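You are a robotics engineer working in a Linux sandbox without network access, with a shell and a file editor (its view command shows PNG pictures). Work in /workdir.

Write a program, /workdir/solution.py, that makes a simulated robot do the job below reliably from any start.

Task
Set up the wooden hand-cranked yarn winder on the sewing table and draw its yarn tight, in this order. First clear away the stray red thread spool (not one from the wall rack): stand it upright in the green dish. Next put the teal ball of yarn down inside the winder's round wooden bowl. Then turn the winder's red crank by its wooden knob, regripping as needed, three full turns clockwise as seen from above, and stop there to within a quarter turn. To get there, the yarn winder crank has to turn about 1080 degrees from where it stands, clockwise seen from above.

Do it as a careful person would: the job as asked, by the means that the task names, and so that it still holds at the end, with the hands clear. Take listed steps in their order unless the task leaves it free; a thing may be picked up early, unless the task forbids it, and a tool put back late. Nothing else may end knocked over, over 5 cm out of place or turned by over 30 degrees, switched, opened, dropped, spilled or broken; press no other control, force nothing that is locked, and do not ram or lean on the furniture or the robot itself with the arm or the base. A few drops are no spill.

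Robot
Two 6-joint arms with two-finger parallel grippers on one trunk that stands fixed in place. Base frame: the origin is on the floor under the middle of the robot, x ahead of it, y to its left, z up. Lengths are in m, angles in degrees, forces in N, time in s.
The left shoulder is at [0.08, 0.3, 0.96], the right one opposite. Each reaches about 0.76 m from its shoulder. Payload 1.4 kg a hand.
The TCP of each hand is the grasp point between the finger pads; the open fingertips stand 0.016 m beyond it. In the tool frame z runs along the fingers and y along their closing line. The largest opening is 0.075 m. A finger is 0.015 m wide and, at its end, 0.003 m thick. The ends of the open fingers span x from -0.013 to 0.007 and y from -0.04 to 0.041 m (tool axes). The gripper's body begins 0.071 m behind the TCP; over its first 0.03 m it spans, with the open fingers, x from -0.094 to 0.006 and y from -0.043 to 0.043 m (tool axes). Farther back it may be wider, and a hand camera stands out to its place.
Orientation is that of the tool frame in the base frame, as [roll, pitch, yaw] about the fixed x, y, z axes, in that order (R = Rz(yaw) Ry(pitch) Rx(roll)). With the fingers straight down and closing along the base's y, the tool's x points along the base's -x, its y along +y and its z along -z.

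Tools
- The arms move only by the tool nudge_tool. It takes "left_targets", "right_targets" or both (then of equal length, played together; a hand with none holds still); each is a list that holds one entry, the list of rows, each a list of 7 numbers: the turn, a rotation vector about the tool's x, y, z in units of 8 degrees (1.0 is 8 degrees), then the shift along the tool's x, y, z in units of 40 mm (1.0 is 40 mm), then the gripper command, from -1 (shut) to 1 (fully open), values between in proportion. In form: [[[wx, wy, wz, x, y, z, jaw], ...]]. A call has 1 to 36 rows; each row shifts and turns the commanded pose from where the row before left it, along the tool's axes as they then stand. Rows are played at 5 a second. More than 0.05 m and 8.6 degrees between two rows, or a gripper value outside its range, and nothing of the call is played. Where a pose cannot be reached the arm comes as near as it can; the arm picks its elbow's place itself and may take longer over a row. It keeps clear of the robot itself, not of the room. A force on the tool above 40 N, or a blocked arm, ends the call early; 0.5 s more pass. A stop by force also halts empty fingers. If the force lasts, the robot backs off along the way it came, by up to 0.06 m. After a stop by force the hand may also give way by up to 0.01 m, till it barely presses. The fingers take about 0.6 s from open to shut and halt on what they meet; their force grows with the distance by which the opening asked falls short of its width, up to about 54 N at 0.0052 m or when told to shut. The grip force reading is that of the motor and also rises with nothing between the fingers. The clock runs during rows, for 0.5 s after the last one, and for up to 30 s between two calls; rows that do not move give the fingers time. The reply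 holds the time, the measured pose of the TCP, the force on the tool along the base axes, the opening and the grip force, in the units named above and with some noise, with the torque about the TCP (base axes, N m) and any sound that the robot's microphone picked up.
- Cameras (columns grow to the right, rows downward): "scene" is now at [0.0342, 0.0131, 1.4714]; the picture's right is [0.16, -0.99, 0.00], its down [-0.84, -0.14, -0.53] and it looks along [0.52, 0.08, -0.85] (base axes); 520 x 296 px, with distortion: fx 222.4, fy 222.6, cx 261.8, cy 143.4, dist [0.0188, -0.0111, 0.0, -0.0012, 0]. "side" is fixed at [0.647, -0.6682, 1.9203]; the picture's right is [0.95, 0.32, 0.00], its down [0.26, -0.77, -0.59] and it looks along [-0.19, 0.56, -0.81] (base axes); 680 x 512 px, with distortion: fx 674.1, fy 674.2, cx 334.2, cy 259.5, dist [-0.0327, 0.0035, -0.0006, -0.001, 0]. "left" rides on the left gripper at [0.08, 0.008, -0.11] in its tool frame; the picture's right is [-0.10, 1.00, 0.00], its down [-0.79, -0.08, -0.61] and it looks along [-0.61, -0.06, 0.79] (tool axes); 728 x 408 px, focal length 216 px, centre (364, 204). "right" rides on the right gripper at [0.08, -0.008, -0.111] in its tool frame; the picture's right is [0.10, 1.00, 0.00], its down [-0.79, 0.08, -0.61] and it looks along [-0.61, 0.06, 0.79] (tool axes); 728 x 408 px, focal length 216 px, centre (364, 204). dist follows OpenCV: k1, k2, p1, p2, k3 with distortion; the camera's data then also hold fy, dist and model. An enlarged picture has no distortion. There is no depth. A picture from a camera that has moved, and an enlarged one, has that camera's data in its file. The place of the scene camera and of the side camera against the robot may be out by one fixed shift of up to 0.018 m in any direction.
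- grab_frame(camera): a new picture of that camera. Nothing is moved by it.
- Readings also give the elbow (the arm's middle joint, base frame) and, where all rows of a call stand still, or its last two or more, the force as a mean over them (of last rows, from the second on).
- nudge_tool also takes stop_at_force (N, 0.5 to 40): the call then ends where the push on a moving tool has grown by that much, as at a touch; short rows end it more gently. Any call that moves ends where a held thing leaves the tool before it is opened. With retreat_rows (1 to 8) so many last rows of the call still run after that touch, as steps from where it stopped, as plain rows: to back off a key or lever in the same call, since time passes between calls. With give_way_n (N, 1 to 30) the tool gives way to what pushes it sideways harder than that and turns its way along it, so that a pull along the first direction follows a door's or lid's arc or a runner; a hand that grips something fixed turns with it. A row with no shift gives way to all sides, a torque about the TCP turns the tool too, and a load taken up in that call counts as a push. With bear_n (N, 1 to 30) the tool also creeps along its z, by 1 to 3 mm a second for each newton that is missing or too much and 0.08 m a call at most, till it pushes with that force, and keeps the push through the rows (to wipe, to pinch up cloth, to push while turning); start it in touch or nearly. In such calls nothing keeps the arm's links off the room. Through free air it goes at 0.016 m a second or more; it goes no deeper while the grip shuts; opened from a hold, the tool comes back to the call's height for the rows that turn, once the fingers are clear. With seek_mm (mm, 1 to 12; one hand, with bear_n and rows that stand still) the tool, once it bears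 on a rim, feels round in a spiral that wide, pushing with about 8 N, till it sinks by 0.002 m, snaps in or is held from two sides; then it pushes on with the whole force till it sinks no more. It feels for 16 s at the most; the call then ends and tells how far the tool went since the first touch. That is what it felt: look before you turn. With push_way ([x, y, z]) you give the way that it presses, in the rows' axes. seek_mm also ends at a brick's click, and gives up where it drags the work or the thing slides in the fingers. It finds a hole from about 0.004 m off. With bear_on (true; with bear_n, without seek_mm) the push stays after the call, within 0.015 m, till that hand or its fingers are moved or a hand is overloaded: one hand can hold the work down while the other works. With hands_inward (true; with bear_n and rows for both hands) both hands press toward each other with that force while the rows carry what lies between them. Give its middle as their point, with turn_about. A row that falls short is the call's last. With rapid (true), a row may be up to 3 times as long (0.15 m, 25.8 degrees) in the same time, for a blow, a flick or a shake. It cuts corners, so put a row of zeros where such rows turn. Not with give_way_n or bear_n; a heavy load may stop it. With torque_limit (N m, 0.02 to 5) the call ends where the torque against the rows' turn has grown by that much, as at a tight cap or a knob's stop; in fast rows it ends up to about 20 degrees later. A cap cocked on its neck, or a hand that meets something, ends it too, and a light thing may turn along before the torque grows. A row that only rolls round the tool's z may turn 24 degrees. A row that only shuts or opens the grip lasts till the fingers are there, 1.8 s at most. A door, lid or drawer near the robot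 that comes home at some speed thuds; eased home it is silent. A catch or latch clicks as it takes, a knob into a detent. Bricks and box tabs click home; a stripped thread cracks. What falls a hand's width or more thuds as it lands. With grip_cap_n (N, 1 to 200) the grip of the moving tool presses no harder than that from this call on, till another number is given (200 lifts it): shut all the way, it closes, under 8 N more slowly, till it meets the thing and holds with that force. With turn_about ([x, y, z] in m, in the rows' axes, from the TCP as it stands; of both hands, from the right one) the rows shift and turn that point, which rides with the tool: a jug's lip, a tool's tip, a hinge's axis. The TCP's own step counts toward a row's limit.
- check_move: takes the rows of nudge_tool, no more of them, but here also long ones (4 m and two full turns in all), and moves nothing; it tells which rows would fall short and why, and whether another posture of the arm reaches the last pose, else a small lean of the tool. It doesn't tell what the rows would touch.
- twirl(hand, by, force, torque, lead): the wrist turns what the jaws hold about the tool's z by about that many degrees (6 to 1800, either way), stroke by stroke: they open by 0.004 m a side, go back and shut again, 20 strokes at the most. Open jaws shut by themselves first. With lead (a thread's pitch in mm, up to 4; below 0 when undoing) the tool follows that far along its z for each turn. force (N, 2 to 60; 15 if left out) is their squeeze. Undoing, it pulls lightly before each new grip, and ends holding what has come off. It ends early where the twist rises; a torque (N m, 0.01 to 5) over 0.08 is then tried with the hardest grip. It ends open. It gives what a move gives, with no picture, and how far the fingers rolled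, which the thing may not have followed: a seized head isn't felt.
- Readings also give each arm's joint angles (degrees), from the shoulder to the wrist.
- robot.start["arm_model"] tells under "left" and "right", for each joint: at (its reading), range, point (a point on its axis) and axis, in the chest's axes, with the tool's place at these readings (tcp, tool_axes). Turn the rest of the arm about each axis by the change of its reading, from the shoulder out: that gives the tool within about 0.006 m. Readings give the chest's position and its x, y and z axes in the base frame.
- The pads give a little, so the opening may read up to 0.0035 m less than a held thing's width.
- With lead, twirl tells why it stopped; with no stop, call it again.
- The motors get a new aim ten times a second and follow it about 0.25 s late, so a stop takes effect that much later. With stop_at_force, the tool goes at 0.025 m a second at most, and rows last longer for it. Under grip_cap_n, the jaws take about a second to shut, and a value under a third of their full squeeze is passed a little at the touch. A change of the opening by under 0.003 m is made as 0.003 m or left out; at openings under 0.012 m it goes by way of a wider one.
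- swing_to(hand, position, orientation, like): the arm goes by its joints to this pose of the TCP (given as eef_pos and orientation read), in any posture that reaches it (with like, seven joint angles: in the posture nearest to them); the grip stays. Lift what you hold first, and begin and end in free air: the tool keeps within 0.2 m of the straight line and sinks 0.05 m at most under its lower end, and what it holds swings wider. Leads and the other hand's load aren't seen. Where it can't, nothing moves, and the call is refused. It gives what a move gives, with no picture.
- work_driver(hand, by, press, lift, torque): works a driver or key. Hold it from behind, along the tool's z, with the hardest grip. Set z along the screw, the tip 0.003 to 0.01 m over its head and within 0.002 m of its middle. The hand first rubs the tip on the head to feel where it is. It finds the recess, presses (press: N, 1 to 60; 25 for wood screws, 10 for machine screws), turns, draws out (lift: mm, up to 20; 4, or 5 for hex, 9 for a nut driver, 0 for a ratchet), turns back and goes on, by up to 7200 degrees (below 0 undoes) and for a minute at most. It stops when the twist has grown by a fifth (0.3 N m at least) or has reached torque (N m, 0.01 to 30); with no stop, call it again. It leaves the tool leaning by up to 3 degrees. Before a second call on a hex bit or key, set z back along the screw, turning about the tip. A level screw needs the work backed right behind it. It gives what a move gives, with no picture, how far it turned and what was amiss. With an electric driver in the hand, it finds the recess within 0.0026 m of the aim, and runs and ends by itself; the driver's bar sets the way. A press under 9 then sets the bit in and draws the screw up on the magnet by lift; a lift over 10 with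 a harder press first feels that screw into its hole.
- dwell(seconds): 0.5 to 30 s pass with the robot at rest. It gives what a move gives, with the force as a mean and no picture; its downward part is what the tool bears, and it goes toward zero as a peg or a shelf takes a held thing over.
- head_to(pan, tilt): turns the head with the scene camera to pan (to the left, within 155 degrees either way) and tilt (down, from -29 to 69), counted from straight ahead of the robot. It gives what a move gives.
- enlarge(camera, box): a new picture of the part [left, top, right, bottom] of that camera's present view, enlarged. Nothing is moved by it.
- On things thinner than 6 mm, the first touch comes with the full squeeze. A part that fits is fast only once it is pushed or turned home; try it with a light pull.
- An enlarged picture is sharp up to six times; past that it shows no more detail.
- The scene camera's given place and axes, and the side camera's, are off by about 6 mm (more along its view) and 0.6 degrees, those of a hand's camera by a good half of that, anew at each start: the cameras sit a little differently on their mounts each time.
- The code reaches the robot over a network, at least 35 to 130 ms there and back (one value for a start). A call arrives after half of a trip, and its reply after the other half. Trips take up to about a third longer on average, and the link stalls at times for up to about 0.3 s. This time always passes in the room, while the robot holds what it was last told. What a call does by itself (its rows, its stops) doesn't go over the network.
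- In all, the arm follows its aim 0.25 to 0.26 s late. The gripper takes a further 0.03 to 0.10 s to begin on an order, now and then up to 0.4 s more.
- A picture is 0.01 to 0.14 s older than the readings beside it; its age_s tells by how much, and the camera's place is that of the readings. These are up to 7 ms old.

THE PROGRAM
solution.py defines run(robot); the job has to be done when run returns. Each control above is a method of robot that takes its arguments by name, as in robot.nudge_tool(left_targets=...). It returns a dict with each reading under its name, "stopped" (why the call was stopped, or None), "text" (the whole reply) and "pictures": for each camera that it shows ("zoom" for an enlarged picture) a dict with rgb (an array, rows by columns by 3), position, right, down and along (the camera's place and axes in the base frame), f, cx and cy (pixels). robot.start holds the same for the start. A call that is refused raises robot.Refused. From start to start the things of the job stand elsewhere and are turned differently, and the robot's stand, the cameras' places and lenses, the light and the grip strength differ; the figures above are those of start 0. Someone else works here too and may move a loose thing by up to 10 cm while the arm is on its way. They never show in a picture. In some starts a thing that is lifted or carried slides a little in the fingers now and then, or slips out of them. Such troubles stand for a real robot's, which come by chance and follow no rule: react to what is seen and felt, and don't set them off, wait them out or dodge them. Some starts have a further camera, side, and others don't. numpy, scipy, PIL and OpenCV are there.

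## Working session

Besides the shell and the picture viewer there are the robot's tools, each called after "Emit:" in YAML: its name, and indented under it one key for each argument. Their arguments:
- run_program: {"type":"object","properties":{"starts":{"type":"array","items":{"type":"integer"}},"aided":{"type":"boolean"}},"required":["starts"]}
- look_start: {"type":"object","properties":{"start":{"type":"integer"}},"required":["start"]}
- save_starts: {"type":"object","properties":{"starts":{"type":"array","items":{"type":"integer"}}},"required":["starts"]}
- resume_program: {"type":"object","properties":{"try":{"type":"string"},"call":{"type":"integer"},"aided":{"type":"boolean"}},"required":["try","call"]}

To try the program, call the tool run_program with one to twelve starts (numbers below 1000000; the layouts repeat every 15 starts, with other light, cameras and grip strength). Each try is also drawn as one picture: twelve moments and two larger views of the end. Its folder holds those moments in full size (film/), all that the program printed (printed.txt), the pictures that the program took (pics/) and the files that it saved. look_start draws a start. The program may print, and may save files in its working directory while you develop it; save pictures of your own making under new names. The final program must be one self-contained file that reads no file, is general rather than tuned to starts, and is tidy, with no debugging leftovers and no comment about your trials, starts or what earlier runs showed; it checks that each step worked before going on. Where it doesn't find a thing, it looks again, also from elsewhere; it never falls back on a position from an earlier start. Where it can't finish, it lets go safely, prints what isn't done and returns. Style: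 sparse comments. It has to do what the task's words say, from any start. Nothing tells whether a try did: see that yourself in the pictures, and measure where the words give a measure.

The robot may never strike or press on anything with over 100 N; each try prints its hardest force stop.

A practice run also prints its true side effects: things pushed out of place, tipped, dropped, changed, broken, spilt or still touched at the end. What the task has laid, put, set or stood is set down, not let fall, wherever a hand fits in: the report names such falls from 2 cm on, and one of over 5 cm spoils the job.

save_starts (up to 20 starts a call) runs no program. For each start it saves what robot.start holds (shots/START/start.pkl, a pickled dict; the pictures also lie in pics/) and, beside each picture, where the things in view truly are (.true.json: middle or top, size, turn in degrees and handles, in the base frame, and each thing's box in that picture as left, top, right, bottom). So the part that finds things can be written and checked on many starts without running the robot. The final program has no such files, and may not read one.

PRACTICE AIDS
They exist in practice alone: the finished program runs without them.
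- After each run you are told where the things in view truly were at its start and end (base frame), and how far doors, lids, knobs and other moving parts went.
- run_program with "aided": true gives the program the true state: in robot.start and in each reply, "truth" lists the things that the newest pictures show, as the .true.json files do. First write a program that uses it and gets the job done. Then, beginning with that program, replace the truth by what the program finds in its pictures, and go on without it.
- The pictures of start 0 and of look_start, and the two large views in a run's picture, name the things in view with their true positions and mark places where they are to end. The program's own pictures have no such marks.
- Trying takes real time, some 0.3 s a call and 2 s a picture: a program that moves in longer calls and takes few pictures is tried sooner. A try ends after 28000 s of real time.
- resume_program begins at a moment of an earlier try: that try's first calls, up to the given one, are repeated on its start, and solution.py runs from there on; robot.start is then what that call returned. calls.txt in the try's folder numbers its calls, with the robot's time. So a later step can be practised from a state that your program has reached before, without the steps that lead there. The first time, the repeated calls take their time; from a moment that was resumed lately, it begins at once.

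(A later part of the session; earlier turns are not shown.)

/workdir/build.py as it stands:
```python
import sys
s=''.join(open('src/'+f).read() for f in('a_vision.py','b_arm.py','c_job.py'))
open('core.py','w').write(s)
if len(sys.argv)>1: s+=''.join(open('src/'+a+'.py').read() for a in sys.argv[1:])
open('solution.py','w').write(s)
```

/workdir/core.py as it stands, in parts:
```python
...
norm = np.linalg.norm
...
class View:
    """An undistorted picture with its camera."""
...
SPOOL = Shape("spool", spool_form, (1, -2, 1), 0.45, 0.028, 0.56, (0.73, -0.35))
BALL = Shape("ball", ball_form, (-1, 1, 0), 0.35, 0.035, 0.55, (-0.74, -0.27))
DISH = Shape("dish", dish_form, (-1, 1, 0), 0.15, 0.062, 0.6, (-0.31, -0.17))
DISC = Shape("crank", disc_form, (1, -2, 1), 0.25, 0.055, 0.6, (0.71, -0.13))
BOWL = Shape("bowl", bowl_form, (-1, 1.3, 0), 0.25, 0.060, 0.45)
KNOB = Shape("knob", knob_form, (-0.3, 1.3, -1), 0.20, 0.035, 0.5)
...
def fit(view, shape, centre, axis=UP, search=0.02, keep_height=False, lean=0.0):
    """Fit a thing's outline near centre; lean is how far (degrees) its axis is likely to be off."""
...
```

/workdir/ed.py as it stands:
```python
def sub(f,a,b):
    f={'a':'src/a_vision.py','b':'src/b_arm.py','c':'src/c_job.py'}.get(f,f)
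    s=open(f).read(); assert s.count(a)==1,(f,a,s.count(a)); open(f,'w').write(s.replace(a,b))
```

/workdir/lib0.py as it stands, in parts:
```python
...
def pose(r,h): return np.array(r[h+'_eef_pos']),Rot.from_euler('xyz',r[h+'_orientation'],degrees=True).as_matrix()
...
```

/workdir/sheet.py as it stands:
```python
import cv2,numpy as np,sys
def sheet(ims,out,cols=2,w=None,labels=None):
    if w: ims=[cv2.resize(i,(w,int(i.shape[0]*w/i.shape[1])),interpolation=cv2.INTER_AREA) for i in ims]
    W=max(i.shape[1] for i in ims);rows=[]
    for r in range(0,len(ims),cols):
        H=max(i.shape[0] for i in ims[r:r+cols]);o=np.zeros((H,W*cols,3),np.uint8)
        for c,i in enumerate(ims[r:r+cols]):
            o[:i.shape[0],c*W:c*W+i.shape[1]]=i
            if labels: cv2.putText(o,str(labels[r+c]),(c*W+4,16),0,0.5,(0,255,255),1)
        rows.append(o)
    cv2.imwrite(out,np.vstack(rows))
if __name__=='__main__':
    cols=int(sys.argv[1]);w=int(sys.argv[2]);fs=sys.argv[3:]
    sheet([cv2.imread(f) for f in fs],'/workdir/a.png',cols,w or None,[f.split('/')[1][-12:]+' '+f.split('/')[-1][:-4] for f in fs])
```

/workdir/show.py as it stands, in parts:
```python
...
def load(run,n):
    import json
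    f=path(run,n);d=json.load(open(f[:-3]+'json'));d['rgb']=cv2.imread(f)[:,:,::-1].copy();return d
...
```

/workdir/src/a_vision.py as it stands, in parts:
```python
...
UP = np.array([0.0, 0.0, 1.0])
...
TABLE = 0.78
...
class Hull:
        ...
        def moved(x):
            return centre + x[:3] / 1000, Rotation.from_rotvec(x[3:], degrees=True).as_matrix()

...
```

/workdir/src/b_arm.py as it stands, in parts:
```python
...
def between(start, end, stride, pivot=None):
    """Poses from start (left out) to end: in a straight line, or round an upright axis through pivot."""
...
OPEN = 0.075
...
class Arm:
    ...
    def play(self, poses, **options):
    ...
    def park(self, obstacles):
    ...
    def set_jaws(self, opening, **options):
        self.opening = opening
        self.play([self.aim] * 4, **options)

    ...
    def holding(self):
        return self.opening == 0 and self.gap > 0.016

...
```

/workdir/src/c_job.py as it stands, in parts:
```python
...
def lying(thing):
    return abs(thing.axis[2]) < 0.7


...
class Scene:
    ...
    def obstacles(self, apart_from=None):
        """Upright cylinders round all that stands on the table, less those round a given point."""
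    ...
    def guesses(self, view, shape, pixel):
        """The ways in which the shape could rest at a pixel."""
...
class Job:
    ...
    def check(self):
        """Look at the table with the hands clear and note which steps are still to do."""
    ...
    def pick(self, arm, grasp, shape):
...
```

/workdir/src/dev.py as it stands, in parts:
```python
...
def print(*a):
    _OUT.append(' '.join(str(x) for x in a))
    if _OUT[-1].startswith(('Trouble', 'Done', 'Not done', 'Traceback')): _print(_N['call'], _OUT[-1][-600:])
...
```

View /workdir/a.png

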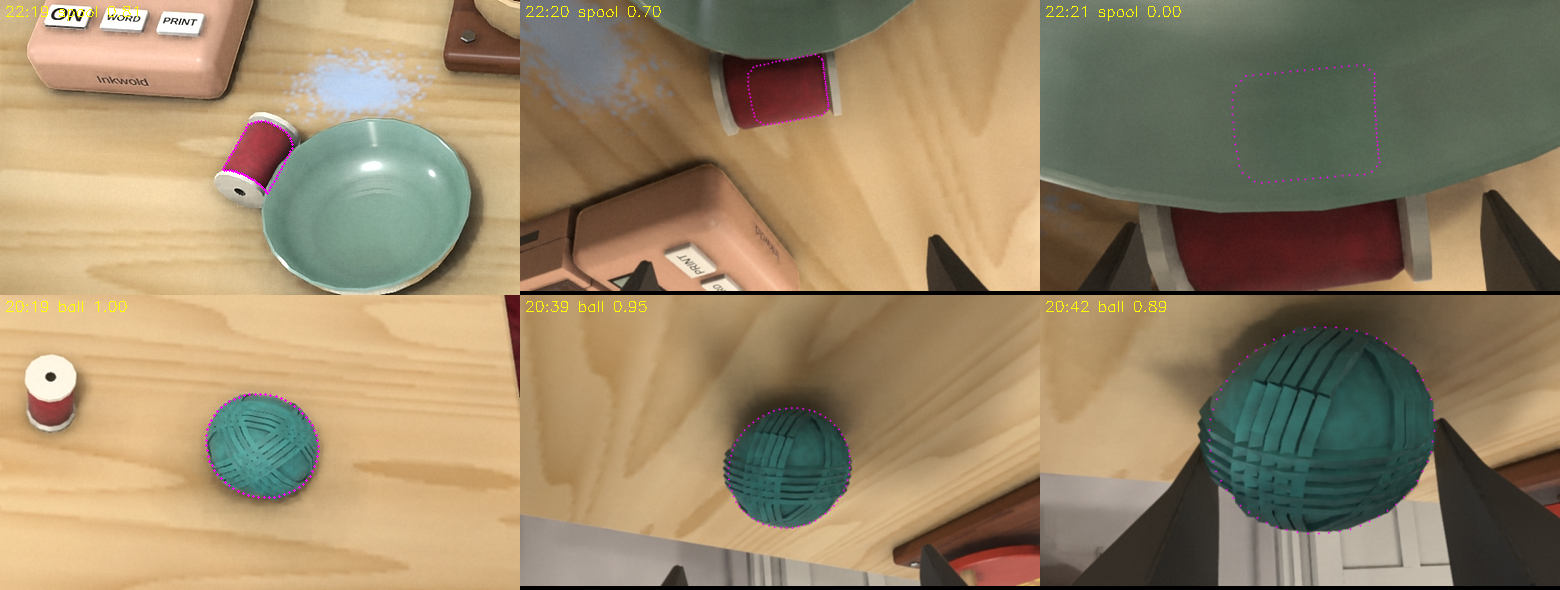

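```bash
cd /workdir && cat > t_dz.py <<'E'
import glob,pickle,numpy as np,sys
np.set_printoptions(precision=1,suppress=True,linewidth=200)
from collections import defaultdict
D=defaultdict(list)
for r in sorted(glob.glob('runs/00[89]_*')+glob.glob('runs/01*')):
    try: L=pickle.load(open(r+'/log.pkl','rb'))
    except Exception: continue
    for l in L:
        if not l['keep'] and l['search']>=0.03 and l['support']>0.45:
            D[l['shape']].append((*((l['centre']-l['guess'])*1000),l['support']*100))
for k,v in D.items():
    v=np.array(v);print(k,len(v));print(' dz',np.sort(v[:,2]));print(' dxy',np.sort(np.hypot(v[:,0],v[:,1]))[-12:])
E
python3 t_dz.py; python3 show.py 4 400 012_start20 11 13 25 27 012_start21 11 13 22 24
```

```text
spool 33
 dz [-56.2 -56.  -55.3 -55.3 -55.  -55.  -54.9 -54.8 -53.8 -53.6 -53.2  -9.6  -2.9  -2.5  -1.2   0.5   1.2   1.2   1.6   1.8   6.3   6.4   6.6   6.7   7.2   9.   11.   11.   14.1  14.2  14.5  16.   25. ]
 dxy [22.1 22.3 22.6 22.7 22.7 23.4 23.7 24.4 24.7 26.6 27.7 32.8]
dish 12
 dz [-8.1 -3.   0.2  0.4  0.7  3.1  3.7  3.7  4.4  9.6 14.9 20. ]
 dxy [ 4.2  4.7  6.5  8.2 11.4 12.4 17.2 20.1 21.  22.2 24.2 40.3]
ball 17
 dz [-12.7  -4.2  -4.1  -4.1  -1.   -0.4  -0.2  -0.1   0.2   0.9   2.2   2.6   6.8   7.6   7.8   8.7  12.7]
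 dxy [13.6 15.5 16.2 16.6 17.1 19.1 23.9 25.7 25.8 28.4 33.6 70. ]
bowl 12
 dz [-3.4 -1.3 -0.8 -0.   0.7  1.1  1.2  1.5  5.2  5.4  5.6  6.1]
 dxy [ 2.8 12.1 13.8 14.6 15.  15.1 16.8 18.9 20.6 23.6 24.6 26.6]
crank 8
 dz [-11.8  -7.4  -7.2  -4.9  -4.4   6.6   7.1  18.4]
 dxy [ 3.4  3.6 19.9 21.3 22.7 23.8 24.9 27.3]
```

View /workdir/a.png

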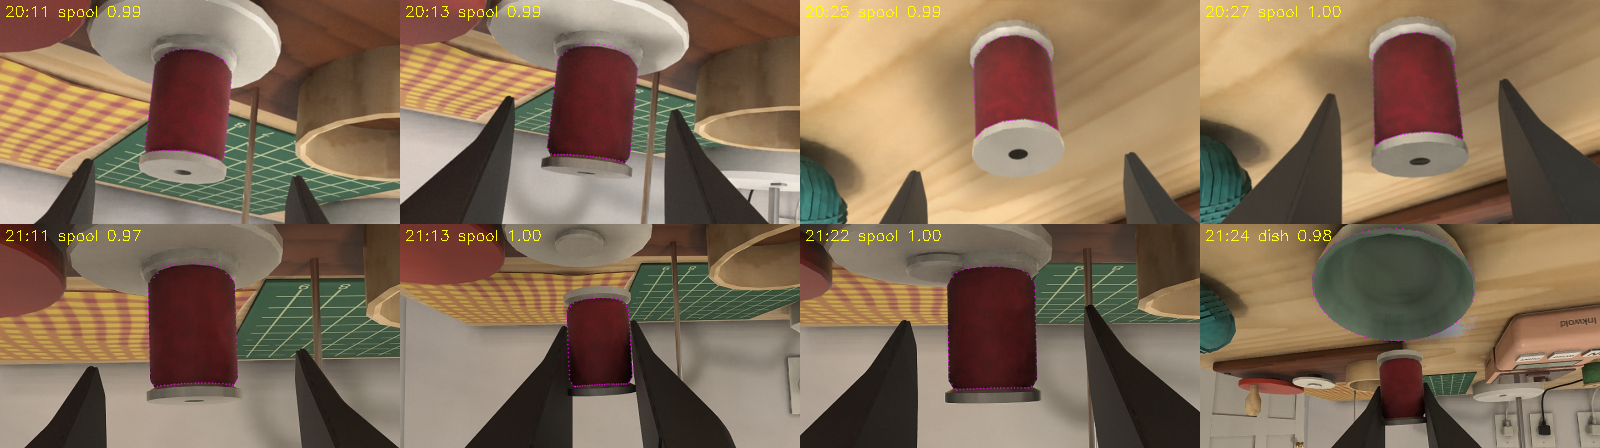

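```bash
cd /workdir && cat ed.py && python3 - <<'E'
from ed import sub
sub('a','''    centre = centre + shifts[np.argmax(score - 0.04 * (norm(shifts, axis=1) / search) ** 2)]
''','''    centre = centre + shifts[np.argmax(score - 0.04 * (norm(shifts, axis=1) / search) ** 2 - (shifts[:, 2] / 0.08) ** 2)]
''')
E
python3 build.py && cat > t_refit.py <<'E'
import sys,glob,pickle,numpy as np
import core,show
from core import *
np.set_printoptions(precision=3,suppress=True,linewidth=200)
S={s.name:s for s in (SPOOL,BALL,DISH,DISC,BOWL,KNOB)}
n=0;worst=[]
for r in sys.argv[1:]:
  for run in sorted(glob.glob('runs/'+r)):
    L=pickle.load(open(run+'/log.pkl','rb'))
    for l in L:
        if l['keep'] or l['shape'] not in S or l['search']<0.025 or (l['shape']=='ball' and l['lean']==0): continue
        d=show.load(run,l['pic']);v=View(d);v.eye=l['eye']
        f=fit(v,S[l['shape']],l['guess'],l['gaxis'],l['search'],False,l['lean']);n+=1
        if norm(f.centre-l['centre'])>0.0015 or abs(f.support-l['support'])>0.08:
            print(run,l['pic'],l['shape'],'old',(l['centre']-l['guess'])*1000,round(l['support'],2),'new',(f.centre-l['guess'])*1000,round(f.support,2))
print(n)
E
python3 t_refit.py '012_*' '010_*'
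```

```text
def sub(f,a,b):
    f={'a':'src/a_vision.py','b':'src/b_arm.py','c':'src/c_job.py'}.get(f,f)
    s=open(f).read(); assert s.count(a)==1,(f,a,s.count(a)); open(f,'w').write(s.replace(a,b))
runs/012_start22 20 spool old [  4.007  23.056 -56.029] 0.7 new [ -6.341 -25.173   1.148] 0.67
runs/012_start22 27 spool old [  3.865  21.676 -54.837] 0.71 new [ -6.995 -27.034   3.414] 0.68
runs/012_start22 34 spool old [  3.347  20.852 -53.637] 0.7 new [ -6.053 -24.684   0.958] 0.68
runs/012_start22 41 spool old [  3.45   19.714 -53.166] 0.71 new [ -6.461 -25.558   1.634] 0.67
runs/012_start22 48 spool old [  4.063  22.203 -55.283] 0.71 new [ -6.622 -26.922   3.257] 0.67
runs/012_start22 55 spool old [  4.191  24.017 -56.229] 0.7 new [ -6.54  -25.714   2.124] 0.67
runs/012_start22 62 spool old [  2.871  22.521 -54.902] 0.68 new [ -6.535 -25.123   1.455] 0.67
runs/012_start22 69 spool old [  3.883  21.765 -54.982] 0.7 new [ -6.603 -25.614   1.669] 0.67
runs/012_start22 76 spool old [  4.475  21.809 -54.968] 0.7 new [ -6.589 -26.559   2.832] 0.68
runs/012_start22 83 spool old [  3.81   23.37  -55.342] 0.7 new [ -6.814 -26.489   3.405] 0.67
runs/012_start22 90 spool old [  3.69   20.46  -53.763] 0.7 new [ -6.552 -25.115   1.3  ] 0.67
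runs/010_start8 26 ball old [-2.048 -2.094 31.371] 0.12 new [11.019 26.808 25.04 ] 0.11
85
```

```bash
cd /workdir && python3 - <<'E'
from ed import sub
sub('b','''        seen = fit(view, shape, expected.centre, expected.axis, search, lean=lean)
        if seen.support < least:
''','''        seen = fit(view, shape, expected.centre, expected.axis, search, lean=lean)
        if abs(seen.centre[2] - expected.centre[2]) > 0.04:
            seen = seen._replace(support=0.0)
        if seen.support < least:
''')
sub('c','''            fits = [fit(view, shape, centre, axis, 0.025, keep_height=True, lean=0 if axis is UP else 15)
                    for centre, axis in guesses]
            fits = [f._replace(support=f.support - 0.12 * lying(f)) for f in fits]  # a freer fit has to show more
            seen = max(fits, key=lambda f: f.support)
''','''            seen = fit(view, shape, *guesses[0], 0.025, keep_height=True)
            if seen.support < 0.75:
                fits = [fit(view, shape, *guess, 0.025, keep_height=True, lean=15) for guess in guesses[1:]]
                fits = [f._replace(support=f.support - 0.12) for f in fits]  # a freer fit has to show more
                seen = max([seen, *fits], key=lambda f: f.support)
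''')
sub('c','''        """The ways in which the shape could rest at a pixel."""''','''        """The ways in which the shape could rest at a pixel, upright first."""''')
sub('c','''        self.crank_goal, self.delivered = None, set()
''','''        self.crank_goal, self.delivered, self.failed_grasps = None, set(), []
''')
sub('c','''            if cost < np.inf:
                yield cost + ((pose.tilt - 35) / 100) ** 2, pose
''','''            failures = sum(other is arm and norm(failed.point - point) < 0.02 and abs(failed.azimuth - pose.azimuth) < 20
                           for other, failed in self.failed_grasps)
            if cost < np.inf:
                yield cost + failures + ((pose.tilt - 35) / 100) ** 2, pose
''')
sub('c','''        self.pick(arm, grasp, shape)
        for _ in range(3):
''','''        self.failed_grasps.append((arm, grasp))
        self.pick(arm, grasp, shape)
        self.failed_grasps.clear()
        for _ in range(3):
''')
sub('c','''    # ---- spool and ball
''','''    def let_go(self):
        """As a last resort, lower what is held until it touches, open the hands and take them away."""
        for arm in self.arms:
            if arm.load and arm.holding():
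                with suppress(Trouble, self.robot.Refused):
                    down = arm.aim.moved((TABLE + 0.015 - arm.at[2]) * UP)
                    arm.play(between(arm.aim, down, 0.005), stop_at_force=8)
            arm.load = None
            with suppress(Trouble, self.robot.Refused):
                arm.set_jaws(OPEN)
                arm.park(self.scene.obstacles())

    # ---- spool and ball
''')
sub('c','''    for _ in range(12):
        try:
            job.check()
            if not job.left_to_do:
                print("Done.")
                return
            job.left_to_do[0][1]()
        except (Trouble, robot.Refused) as trouble:
            print(f"Trouble: {trouble}")
    print("Not done:", ", ".join(name for name, _ in job.left_to_do))
''','''    for attempts_left in range(ATTEMPTS, -1, -1):
        try:
            job.check()
            if not job.left_to_do or not attempts_left:
                break
            job.left_to_do[0][1]()
        except (Trouble, robot.Refused) as trouble:
            print(f"Trouble: {trouble}")
    else:
        job.let_go()
    print("Not done: " + ", ".join(name for name, _ in job.left_to_do) if job.left_to_do else "Done.")
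''')
sub('c','''DETOUR = 4.0
''','''DETOUR = 4.0  # the cost of setting a thing down on the way
ATTEMPTS = 15
''')
sub('a','''from collections import namedtuple
''','''from collections import namedtuple
from contextlib import suppress
''')
E
python3 build.py dev dev_drop && python3 -c "import solution"
```

```text
(no output)
```

Emit:
run_program:
  starts: [22,25,27]
  aided: true

```text
start 22: the program ran to its end; ended at 174 s after 145 calls; force stops 5, the hardest at 40 N; side effects: work spool was dropped, not set down; thread spool was let fall 12 cm into its place; picture: runs/013_start22/film.png
truly, at the start (base frame, m): thread spool middle [0.63, -0.01, 0.839], turned 90.0 degrees; button dish middle [0.451, 0.187, 0.795], turned -125.0 degrees; leftover yarn middle [0.459, -0.065, 0.809], turned -141.0 degrees; yarn bowl top [0.63, 0.105, 0.798], turned -90.0 degrees; yarn winder crank middle [0.625, -0.105, 0.82], turned to 90.0 degrees (shut 0.0, open 360.0); label maker print key middle [0.558, 0.316, 0.822], slid to -0.0 (shut 0.0, open 0.002); label maker word key middle [0.558, 0.35, 0.822], slid to -0.0 (shut 0.0, open 0.002); label maker power key middle [0.558, 0.384, 0.822], slid to -0.0 (shut 0.0, open 0.002); label maker middle [0.61, 0.35, 0.8], turned -90.0 degrees; tape cover middle [0.653, 0.35, 0.822], turned to -0.0 degrees (shut 0.0, open 100.0); winder spindle middle [0.612, 0.525, 0.823], turned to 0.0 degrees (shut 0.0, open 360.0); bobbin winder start key middle [0.575, 0.584, 0.822], slid to -0.0 (shut 0.0, open 0.002); bobbin winder middle [0.6, 0.57, 0.806], turned -90.0 degrees; yarn winder platter middle [0.63, -0.015, 0.813], turned to 270.0 degrees (shut 0.0, open 360.0); notions drawer middle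 [0.442, 0.03, 0.633], slid to 0.0 (shut 0.0, open 0.368); thread spool middle [0.737, 0.492, 0.803], turned -64.0 degrees
truly, at the end (base frame, m): thread spool middle [0.456, 0.188, 0.807], turned 150.0 degrees; button dish middle [0.451, 0.187, 0.795], turned -125.0 degrees; leftover yarn middle [0.63, 0.107, 0.828], turned -73.0 degrees; yarn bowl top [0.63, 0.105, 0.798], turned -90.0 degrees; yarn winder crank middle [0.625, -0.105, 0.82], turned to 90.1 degrees (shut 0.0, open 360.0); label maker power key middle [0.558, 0.384, 0.822], slid to -0.0 (shut 0.0, open 0.002); label maker word key middle [0.558, 0.35, 0.822], slid to -0.0 (shut 0.0, open 0.002); bobbin winder start key middle [0.575, 0.584, 0.822], slid to -0.0 (shut 0.0, open 0.002); label maker print key middle [0.558, 0.316, 0.822], slid to -0.0 (shut 0.0, open 0.002); winder spindle middle [0.612, 0.525, 0.823], turned to 0.0 degrees (shut 0.0, open 360.0); bobbin winder middle [0.6, 0.57, 0.806], turned -90.0 degrees; empty bobbin middle [0.54, 0.68, 0.786], turned 90.0 degrees; label maker middle [0.61, 0.35, 0.8], turned -90.0 degrees; empty bobbin middle [0.546, 0.715, 0.786], turned 90.0 degrees; tape cover middle [0.653, 0.35, 0.822], turned to -0.0 degrees (shut 0.0, open 100.0); empty bobbin middle [0.552, 0.75, 0.786], turned 90.0 degrees
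truly, parts that move: yarn winder crank turns from 0 (shut) to 360 (open) degrees: 90 at the start, 90 to 90.1 on the way, 90.1 at the end; label maker print key slides from 0 (shut) to 2 (open) mm: -0 at the start, -0 to -0 on the way, -0 at the end; label maker word key slides from 0 (shut) to 2 (open) mm: -0 at the start, -0 to -0 on the way, -0 at the end; label maker power key slides from 0 (shut) to 2 (open) mm: -0 at the start, -0 to -0 on the way, -0 at the end; tape cover turns from 0 (shut) to 100 (open) degrees: -0 at the start, -0 to -0 on the way, -0 at the end; winder spindle turns from 0 (shut) to 360 (open) degrees: 0 at the start, 0 to 0 on the way, 0 at the end; bobbin winder start key slides from 0 (shut) to 2 (open) mm: -0 at the start, -0 to -0 on the way, -0 at the end; yarn winder platter turns from 0 (shut) to 360 (open) degrees: 270 at the start, 270 to 270.2 on the way, 270.2 at the end
31 Trouble: DROPPED at 0.65
97 Trouble: DROPPED at 0.72
134 Trouble: the left arm stopped: stopped in row 6 (left hand): the force on the tool passed its limit at 40 N (the readings are from after the stop); the commanded pose is now the measured one
135 Trouble: the left arm stopped: stopped in row 6 (left hand): the force on the tool passed its limit at 40 N (the readings are from after the stop); the commanded pose is now the measured one
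136 Trouble: the left arm stopped: stopped in row 5 (left hand): the force on the tool passed its limit at 40 N (the readings are from after the stop); the commanded pose is now the measured one
137 Trouble: the left arm stopped: stopped in row 5 (left hand): the force on the tool passed its limit at 40 N (the readings are from after the stop); the commanded pose is now the measured one
138 Trouble: the left arm stopped: stopped in row 4 (left hand): the force on the tool passed its limit at 40 N (the readings are from after the stop); the commanded pose is now the measured one
145 Done.

start 25: the program ran to its end; ended at 163 s after 142 calls; force stops 0; side effects: none; picture: runs/013_start25/film.png
truly, at the start (base frame, m): thread spool middle [0.63, -0.01, 0.839], turned 90.0 degrees; button dish middle [0.375, 0.198, 0.795], turned -58.0 degrees; leftover yarn middle [0.39, -0.066, 0.809], turned -171.0 degrees; yarn bowl top [0.63, 0.105, 0.798], turned -90.0 degrees; yarn winder crank middle [0.625, -0.105, 0.82], turned to 90.0 degrees (shut 0.0, open 360.0); label maker print key middle [0.558, 0.316, 0.822], slid to -0.0 (shut 0.0, open 0.002); label maker word key middle [0.558, 0.35, 0.822], slid to -0.0 (shut 0.0, open 0.002); label maker power key middle [0.558, 0.384, 0.822], slid to -0.0 (shut 0.0, open 0.002); label maker middle [0.61, 0.35, 0.8], turned -90.0 degrees; tape cover middle [0.653, 0.35, 0.822], turned to -0.0 degrees (shut 0.0, open 100.0); winder spindle middle [0.612, 0.525, 0.823], turned to 0.0 degrees (shut 0.0, open 360.0); bobbin winder start key middle [0.575, 0.584, 0.822], slid to -0.0 (shut 0.0, open 0.002); bobbin winder middle [0.6, 0.57, 0.806], turned -90.0 degrees; notions drawer middle [0.442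, 0.03, 0.633], slid to 0.0 (shut 0.0, open 0.368); yarn winder platter middle [0.63, -0.015, 0.813], turned to 270.0 degrees (shut 0.0, open 360.0); thread spool middle [0.737, 0.492, 0.803], turned -64.0 degrees
truly, at the end (base frame, m): thread spool middle [0.373, 0.183, 0.807], turned 174.0 degrees; button dish middle [0.373, 0.192, 0.795], turned -72.0 degrees; leftover yarn middle [0.631, 0.103, 0.827], turned -139.0 degrees; yarn bowl top [0.63, 0.105, 0.798], turned -90.0 degrees; yarn winder crank middle [0.625, -0.105, 0.82], turned to 90.0 degrees (shut 0.0, open 360.0); label maker power key middle [0.558, 0.384, 0.822], slid to -0.0 (shut 0.0, open 0.002); label maker word key middle [0.558, 0.35, 0.822], slid to -0.0 (shut 0.0, open 0.002); bobbin winder start key middle [0.575, 0.584, 0.822], slid to -0.0 (shut 0.0, open 0.002); label maker print key middle [0.558, 0.316, 0.822], slid to -0.0 (shut 0.0, open 0.002); winder spindle middle [0.612, 0.525, 0.823], turned to 0.0 degrees (shut 0.0, open 360.0); bobbin winder middle [0.6, 0.57, 0.806], turned -90.0 degrees; empty bobbin middle [0.54, 0.68, 0.786], turned 90.0 degrees; label maker middle [0.61, 0.35, 0.8], turned -90.0 degrees; empty bobbin middle [0.546, 0.715, 0.786], turned 90.0 degrees; tape cover middle [0.653, 0.35, 0.822], turned to -0.0 degrees (shut 0.0, open 100.0); empty bobbin middle [0.552, 0.75, 0.786], turned 90.0 degrees
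truly, parts that move: yarn winder crank turns from 0 (shut) to 360 (open) degrees: 90 at the start, 90 to 90 on the way, 90 at the end; label maker print key slides from 0 (shut) to 2 (open) mm: -0 at the start, -0 to -0 on the way, -0 at the end; label maker word key slides from 0 (shut) to 2 (open) mm: -0 at the start, -0 to -0 on the way, -0 at the end; label maker power key slides from 0 (shut) to 2 (open) mm: -0 at the start, -0 to -0 on the way, -0 at the end; tape cover turns from 0 (shut) to 100 (open) degrees: -0 at the start, -0 to -0 on the way, -0 at the end; winder spindle turns from 0 (shut) to 360 (open) degrees: 0 at the start, 0 to 0 on the way, 0 at the end; bobbin winder start key slides from 0 (shut) to 2 (open) mm: -0 at the start, -0 to -0 on the way, -0 at the end; notions drawer slides from 0 (shut) to 368 (open) mm: 0 at the start, 0 to 0 on the way, 0 at the end
31 Trouble: DROPPED at 0.56
96 Trouble: DROPPED at 0.39
142 Done.

start 27: the program ran to its end; ended at 257 s after 227 calls; force stops 0; side effects: button dish was pushed out of place; picture: runs/013_start27/film.png
truly, at the start (base frame, m): thread spool middle [0.68, 0.04, 0.839], turned 90.0 degrees; button dish middle [0.388, 0.137, 0.795], turned -95.0 degrees; leftover yarn middle [0.433, 0.016, 0.809], turned 173.0 degrees; yarn bowl top [0.68, 0.155, 0.798], turned -90.0 degrees; yarn winder crank middle [0.675, -0.055, 0.82], turned to 90.0 degrees (shut 0.0, open 360.0); label maker print key middle [0.608, 0.366, 0.822], slid to -0.0 (shut 0.0, open 0.002); label maker word key middle [0.608, 0.4, 0.822], slid to -0.0 (shut 0.0, open 0.002); label maker power key middle [0.608, 0.434, 0.822], slid to -0.0 (shut 0.0, open 0.002); label maker middle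 [0.66, 0.4, 0.8], turned -90.0 degrees; tape cover middle [0.703, 0.4, 0.822], turned to -0.0 degrees (shut 0.0, open 100.0); notions drawer middle [0.492, 0.08, 0.633], slid to 0.0 (shut 0.0, open 0.368); winder spindle middle [0.662, 0.575, 0.823], turned to 0.0 degrees (shut 0.0, open 360.0); yarn winder platter middle [0.68, 0.035, 0.813], turned to 270.0 degrees (shut 0.0, open 360.0); bobbin winder start key middle [0.625, 0.634, 0.822], slid to -0.0 (shut 0.0, open 0.002); bobbin winder middle [0.65, 0.62, 0.806], turned -90.0 degrees
truly, at the end (base frame, m): thread spool middle [0.414, 0.187, 0.807], turned 144.0 degrees; button dish middle [0.399, 0.196, 0.795], turned -84.0 degrees; leftover yarn middle [0.685, 0.155, 0.828], turned -154.0 degrees; yarn bowl top [0.68, 0.155, 0.798], turned -90.0 degrees; yarn winder crank middle [0.675, -0.055, 0.82], turned to 90.0 degrees (shut 0.0, open 360.0); label maker power key middle [0.608, 0.434, 0.822], slid to -0.0 (shut 0.0, open 0.002); label maker word key middle [0.608, 0.4, 0.822], slid to -0.0 (shut 0.0, open 0.002); label maker print key middle [0.608, 0.366, 0.822], slid to -0.0 (shut 0.0, open 0.002); bobbin winder start key middle [0.625, 0.634, 0.822], slid to -0.0 (shut 0.0, open 0.002); winder spindle middle [0.662, 0.575, 0.823], turned to 0.0 degrees (shut 0.0, open 360.0); label maker middle [0.66, 0.4, 0.8], turned -90.0 degrees; bobbin winder middle [0.65, 0.62, 0.806], turned -90.0 degrees; empty bobbin middle [0.59, 0.73, 0.786], turned 90.0 degrees; tape cover middle [0.703, 0.4, 0.822], turned to -0.0 degrees (shut 0.0, open 100.0); empty bobbin middle [0.596, 0.765, 0.786], turned 90.0 degrees
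truly, parts that move: yarn winder crank turns from 0 (shut) to 360 (open) degrees: 90 at the start, 90 to 90 on the way, 90 at the end; label maker print key slides from 0 (shut) to 2 (open) mm: -0 at the start, -0 to -0 on the way, -0 at the end; label maker word key slides from 0 (shut) to 2 (open) mm: -0 at the start, -0 to -0 on the way, -0 at the end; label maker power key slides from 0 (shut) to 2 (open) mm: -0 at the start, -0 to -0 on the way, -0 at the end; tape cover turns from 0 (shut) to 100 (open) degrees: -0 at the start, -0 to -0 on the way, -0 at the end; notions drawer slides from 0 (shut) to 368 (open) mm: 0 at the start, 0 to 0 on the way, 0 at the end; winder spindle turns from 0 (shut) to 360 (open) degrees: 0 at the start, 0 to 0 on the way, 0 at the end; yarn winder platter turns from 0 (shut) to 360 (open) degrees: 270 at the start, 270 to 270 on the way, 270 at the end
31 Trouble: DROPPED at 0.38
100 Trouble: the left hand cannot set the spool down there as it holds it
185 Trouble: DROPPED at 0.68
227 Done.
```

```bash
cd /workdir && grep -n "" runs/013_start22/out.txt | awk -F: '$1>=0' | sed -n '/^[0-9]*:11[0-9] /,$p' | cut -c1-230 | grep -v "fit#.*ball s=.*0.814 \]" | head -70
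```

```text
118:110 t=134.1 l n=1 at=[ 0.3691 -0.0373  0.856 ] off=[ 2.3 -1.9  4.9] az=-44 ti=40 rot=0.5 gap=0.075 F=[1.9, -1.6, 1.6] 
119:  fit#46 ball s=0.61 c=[ 0.3928 -0.0496  0.8139] d=[ 0.  10.7  6.2] ax=[-0.  0.  1.] [([0.385, -0.034, 0.81], 50)]
120:112 t=135.1 l n=2 at=[ 0.374  -0.0351  0.8402] off=[-2.6 -1.   3.3] az=-44 ti=40 rot=0.3 gap=0.075 F=[-0.1, -1.7, 0.7] 
121:113 t=135.9 l n=1 at=[ 0.3805 -0.0362  0.8408] off=[-1.  -1.2  2.3] az=-44 ti=40 rot=0.3 gap=0.075 F=[-5.8, 4.9, 1.0] 
122:  fit#47 ball s=0.50 c=[ 0.3946 -0.047   0.8167] d=[1.8 2.6 2.7] ax=[-0. -0.  1.] [([0.385, -0.034, 0.81], 50)]
123:115 t=137.1 l n=3 at=[ 0.3937 -0.0449  0.8221] off=[-1.9  0.9  2.7] az=-44 ti=40 rot=0.6 gap=0.075 F=[-5.7, 4.1, 1.7] 
124:  fit#48 ball s=0.50 c=[ 0.3935 -0.0451  0.8181] d=[-1.   1.9  1.5] ax=[-0. -0.  1.] [([0.385, -0.034, 0.81], 50)]
125:117 t=139.8 l n=4 at=[ 0.3943 -0.0458  0.8223] off=[-1.3 -0.   2.9] az=-44 ti=40 rot=0.3 gap=0.0496 F=[-4.8, 3.4, 0.7] 
126:118 t=141.1 l n=4 at=[ 0.3944 -0.0457  0.8224] off=[-1.2  0.1  3. ] az=-44 ti=40 rot=0.3 gap=0.0453 F=[-1.9, 1.6, 0.7] 
127:119 t=142.4 l n=4 at=[ 0.3924 -0.0441  0.8543] off=[ -3.2   1.7 -10.1] az=-44 ti=40 rot=1.5 gap=0.0453 F=[-0.1, 1.6, -3.0] 
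128:  fit#49 ball s=0.70 c=[ 0.3853 -0.0339  0.8516] d=[-6.9 10.4  1.3] ax=[ 0.01 -0.01  1.  ] [([0.386, -0.03, 0.843], 49)]
129:121 t=146.2 l n=15 at=[0.6196 0.1251 0.8968] off=[-1.4 -3.1  0.3] az=-2 ti=40 rot=0.6 gap=0.0453 F=[-9.9, 3.2, -1.9] 
130:  fit#50 bowl s=0.88 c=[0.6342 0.1003 0.8007] d=[ -5.9 -22.1   2.7] ax=[0.   0.08 1.  ] [([0.63, 0.105, 0.798], None)]
131:  fit#51 ball s=0.69 c=[0.6013 0.1292 0.8951] d=[-6.3  1.2  1.3] ax=[-0.  0.  1.] [([0.604, 0.125, 0.89], 48)]
132:124 t=148.0 l n=5 at=[0.6527 0.1088 0.8665] off=[-1.4  1.7  2.9] az=-2 ti=40 rot=0.4 gap=0.0453 F=[-11.2, 4.7, -1.4] 
133:125 t=148.8 l n=1 at=[0.6531 0.103  0.8632] off=[-0.9  0.8  2.1] az=-2 ti=40 rot=0.4 gap=0.0453 F=[-10.4, 4.6, -2.2] 
134:  fit#52 bowl s=0.57 c=[0.63   0.1015 0.8027] d=[-4.2  1.1  2. ] ax=[0.   0.06 1.  ] [([0.63, 0.105, 0.798], None)]
135:  fit#53 ball s=0.70 c=[0.6359 0.1068 0.8609] d=[ 1.1 -0.2 -0.6] ax=[-0.01  0.01  1.  ] [([0.639, 0.105, 0.856], 48)]
136:128 t=149.9 l n=2 at=[0.6485 0.1015 0.8366] off=[ 0.3  1.2 -2.5] az=-2 ti=40 rot=0.7 gap=0.045 F=[10.5, -4.5, 2.6] 
137:129 t=150.7 l n=1 at=[0.6481 0.1012 0.8367] off=[ 1.2  1.4 -7.1] az=-2 ti=40 rot=0.6 gap=0.0453 F=[6.1, -1.6, -1.6] 
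138:130 t=151.4 l n=1 at=[0.6465 0.1016 0.8372] off=[  0.5   1.9 -11.1] az=-2 ti=40 rot=0.8 gap=0.0453 F=[11.2, -4.0, -0.6] 
139:  fit#54 bowl s=0.65 c=[0.6325 0.101  0.8025] d=[ 2.5 -0.5 -0.1] ax=[-0.02  0.09  1.  ] [([0.63, 0.105, 0.798], None)]
140:132 t=152.3 l n=1 at=[0.6463 0.1008 0.8363] off=[ 0.3  1.1 -8. ] az=-2 ti=40 rot=0.8 gap=0.0453 F=[3.3, -0.3, -0.9] 
141:133 t=158.4 l n=4 at=[0.6451 0.1038 0.8373] off=[-0.9  4.1 -7. ] az=-2 ti=40 rot=1.3 gap=0.0632 F=[1.4, 1.0, -0.8] 
142:134 t=160.2 l n=8 at=[0.6443 0.1041 0.8362] off=[0. 0. 0.] az=-2 ti=44 rot=0.0 gap=0.0632 F=[-8.0, 2.8, -3.0] ['stops so far: 1, the hardest at 40 N', 'stopped in row 6 (left hand): the force on the tool passed its limit at 40
143:Trouble: the left arm stopped: stopped in row 6 (left hand): the force on the tool passed its limit at 40 N (the readings are from after the stop); the commanded pose is now the measured one
144:135 t=161.8 l n=8 at=[0.6435 0.1046 0.8356] off=[0. 0. 0.] az=-2 ti=49 rot=0.0 gap=0.0635 F=[-5.5, 3.5, 0.0] ['stops so far: 2, the hardest at 40 N', 'stopped in row 6 (left hand): the force on the tool passed its limit at 40 
145:Trouble: the left arm stopped: stopped in row 6 (left hand): the force on the tool passed its limit at 40 N (the readings are from after the stop); the commanded pose is now the measured one
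146:136 t=163.3 l n=8 at=[0.6418 0.1045 0.8354] off=[0. 0. 0.] az=-3 ti=53 rot=0.0 gap=0.0648 F=[-5.4, 2.8, -0.5] ['stops so far: 3, the hardest at 40 N', 'stopped in row 5 (left hand): the force on the tool passed its limit at 40
147:Trouble: the left arm stopped: stopped in row 5 (left hand): the force on the tool passed its limit at 40 N (the readings are from after the stop); the commanded pose is now the measured one
148:137 t=164.7 l n=8 at=[0.6396 0.1043 0.8349] off=[0. 0. 0.] az=-4 ti=57 rot=0.0 gap=0.0663 F=[-5.1, 3.0, 0.1] ['stops so far: 4, the hardest at 40 N', 'stopped in row 5 (left hand): the force on the tool passed its limit at 40 
149:Trouble: the left arm stopped: stopped in row 5 (left hand): the force on the tool passed its limit at 40 N (the readings are from after the stop); the commanded pose is now the measured one
150:138 t=166.0 l n=8 at=[0.6409 0.099  0.8508] off=[0. 0. 0.] az=-5 ti=62 rot=0.0 gap=0.0691 F=[-5.3, 1.4, 1.7] ['stops so far: 5, the hardest at 40 N', 'stopped in row 4 (left hand): the force on the tool passed its limit at 40 
151:Trouble: the left arm stopped: stopped in row 4 (left hand): the force on the tool passed its limit at 40 N (the readings are from after the stop); the commanded pose is now the measured one
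152:139 t=168.2 l n=8 at=[0.5637 0.1102 0.875 ] off=[ -2.5   4.5 -15.8] az=-5 ti=62 rot=2.9 gap=0.075 F=[5.5, -1.3, -1.9] ['stops so far: 5, the hardest at 40 N']
153:140 t=173.1 l n=22 at=[0.3072 0.4773 0.9619] off=[-2.7 -2.5  1.8] az=0 ti=10 rot=3.0 gap=0.075 F=[0.2, 0.4, -2.3] ['stops so far: 5, the hardest at 40 N']
154:  fit#56 crank s=1.00 c=[ 0.6416 -0.0911  0.82  ] d=[-0.   0.1  0. ] ax=[-0.  0.  1.] [([0.625, -0.105, 0.82], 90.1)]
155:  crank 180
156:  fit#57 dish s=1.00 c=[0.4572 0.2035 0.784 ] d=[-0.1  0.   0. ] ax=[-0. -0.  1.] [([0.451, 0.187, 0.795], 0)]
157:  fit#58 ball s=0.64 c=[0.6438 0.1242 0.8265] d=[3.7 1.8 0. ] ax=[-0. -0.  1.] [([0.63, 0.107, 0.828], 50)]
158:  fit#58 ball s=0.91 c=[0.637  0.1245 0.832 ] d=[ 2.   3.1 -0. ] ax=[ 0.68 -0.56 -0.47] [([0.63, 0.107, 0.828], 50)]
159:  fit#58 ball s=0.91 c=[0.6367 0.1241 0.832 ] d=[ 1.7  2.7 -0. ] ax=[ 0.46  0.78 -0.43] [([0.63, 0.107, 0.828], 50)]
160:  fit#58 ball s=0.92 c=[0.637  0.1242 0.832 ] d=[ 2.   2.8 -0. ] ax=[ 0.41  0.8  -0.44] [([0.63, 0.107, 0.828], 50)]
161:  fit#58 ball s=0.73 c=[0.6369 0.123  0.832 ] d=[1.9 1.6 0. ] ax=[ 0.17  0.95 -0.26] [([0.63, 0.107, 0.828], 50)]
162:  fit#58 ball s=0.94 c=[0.6368 0.1246 0.832 ] d=[1.8 3.2 0. ] ax=[-0.63  0.69  0.35] [([0.63, 0.107, 0.828], 50)]
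163:  fit#58 ball s=0.89 c=[0.6371 0.1244 0.832 ] d=[ 2.1  3.1 -0. ] ax=[-0.69  0.57  0.45] [([0.63, 0.107, 0.828], 50)]
164:  fit#59 spool s=0.89 c=[0.4629 0.2052 0.807 ] d=[-0. -0.  0.] ax=[0. 0. 1.] [([0.456, 0.188, 0.807], 0)]
165:Done.
```

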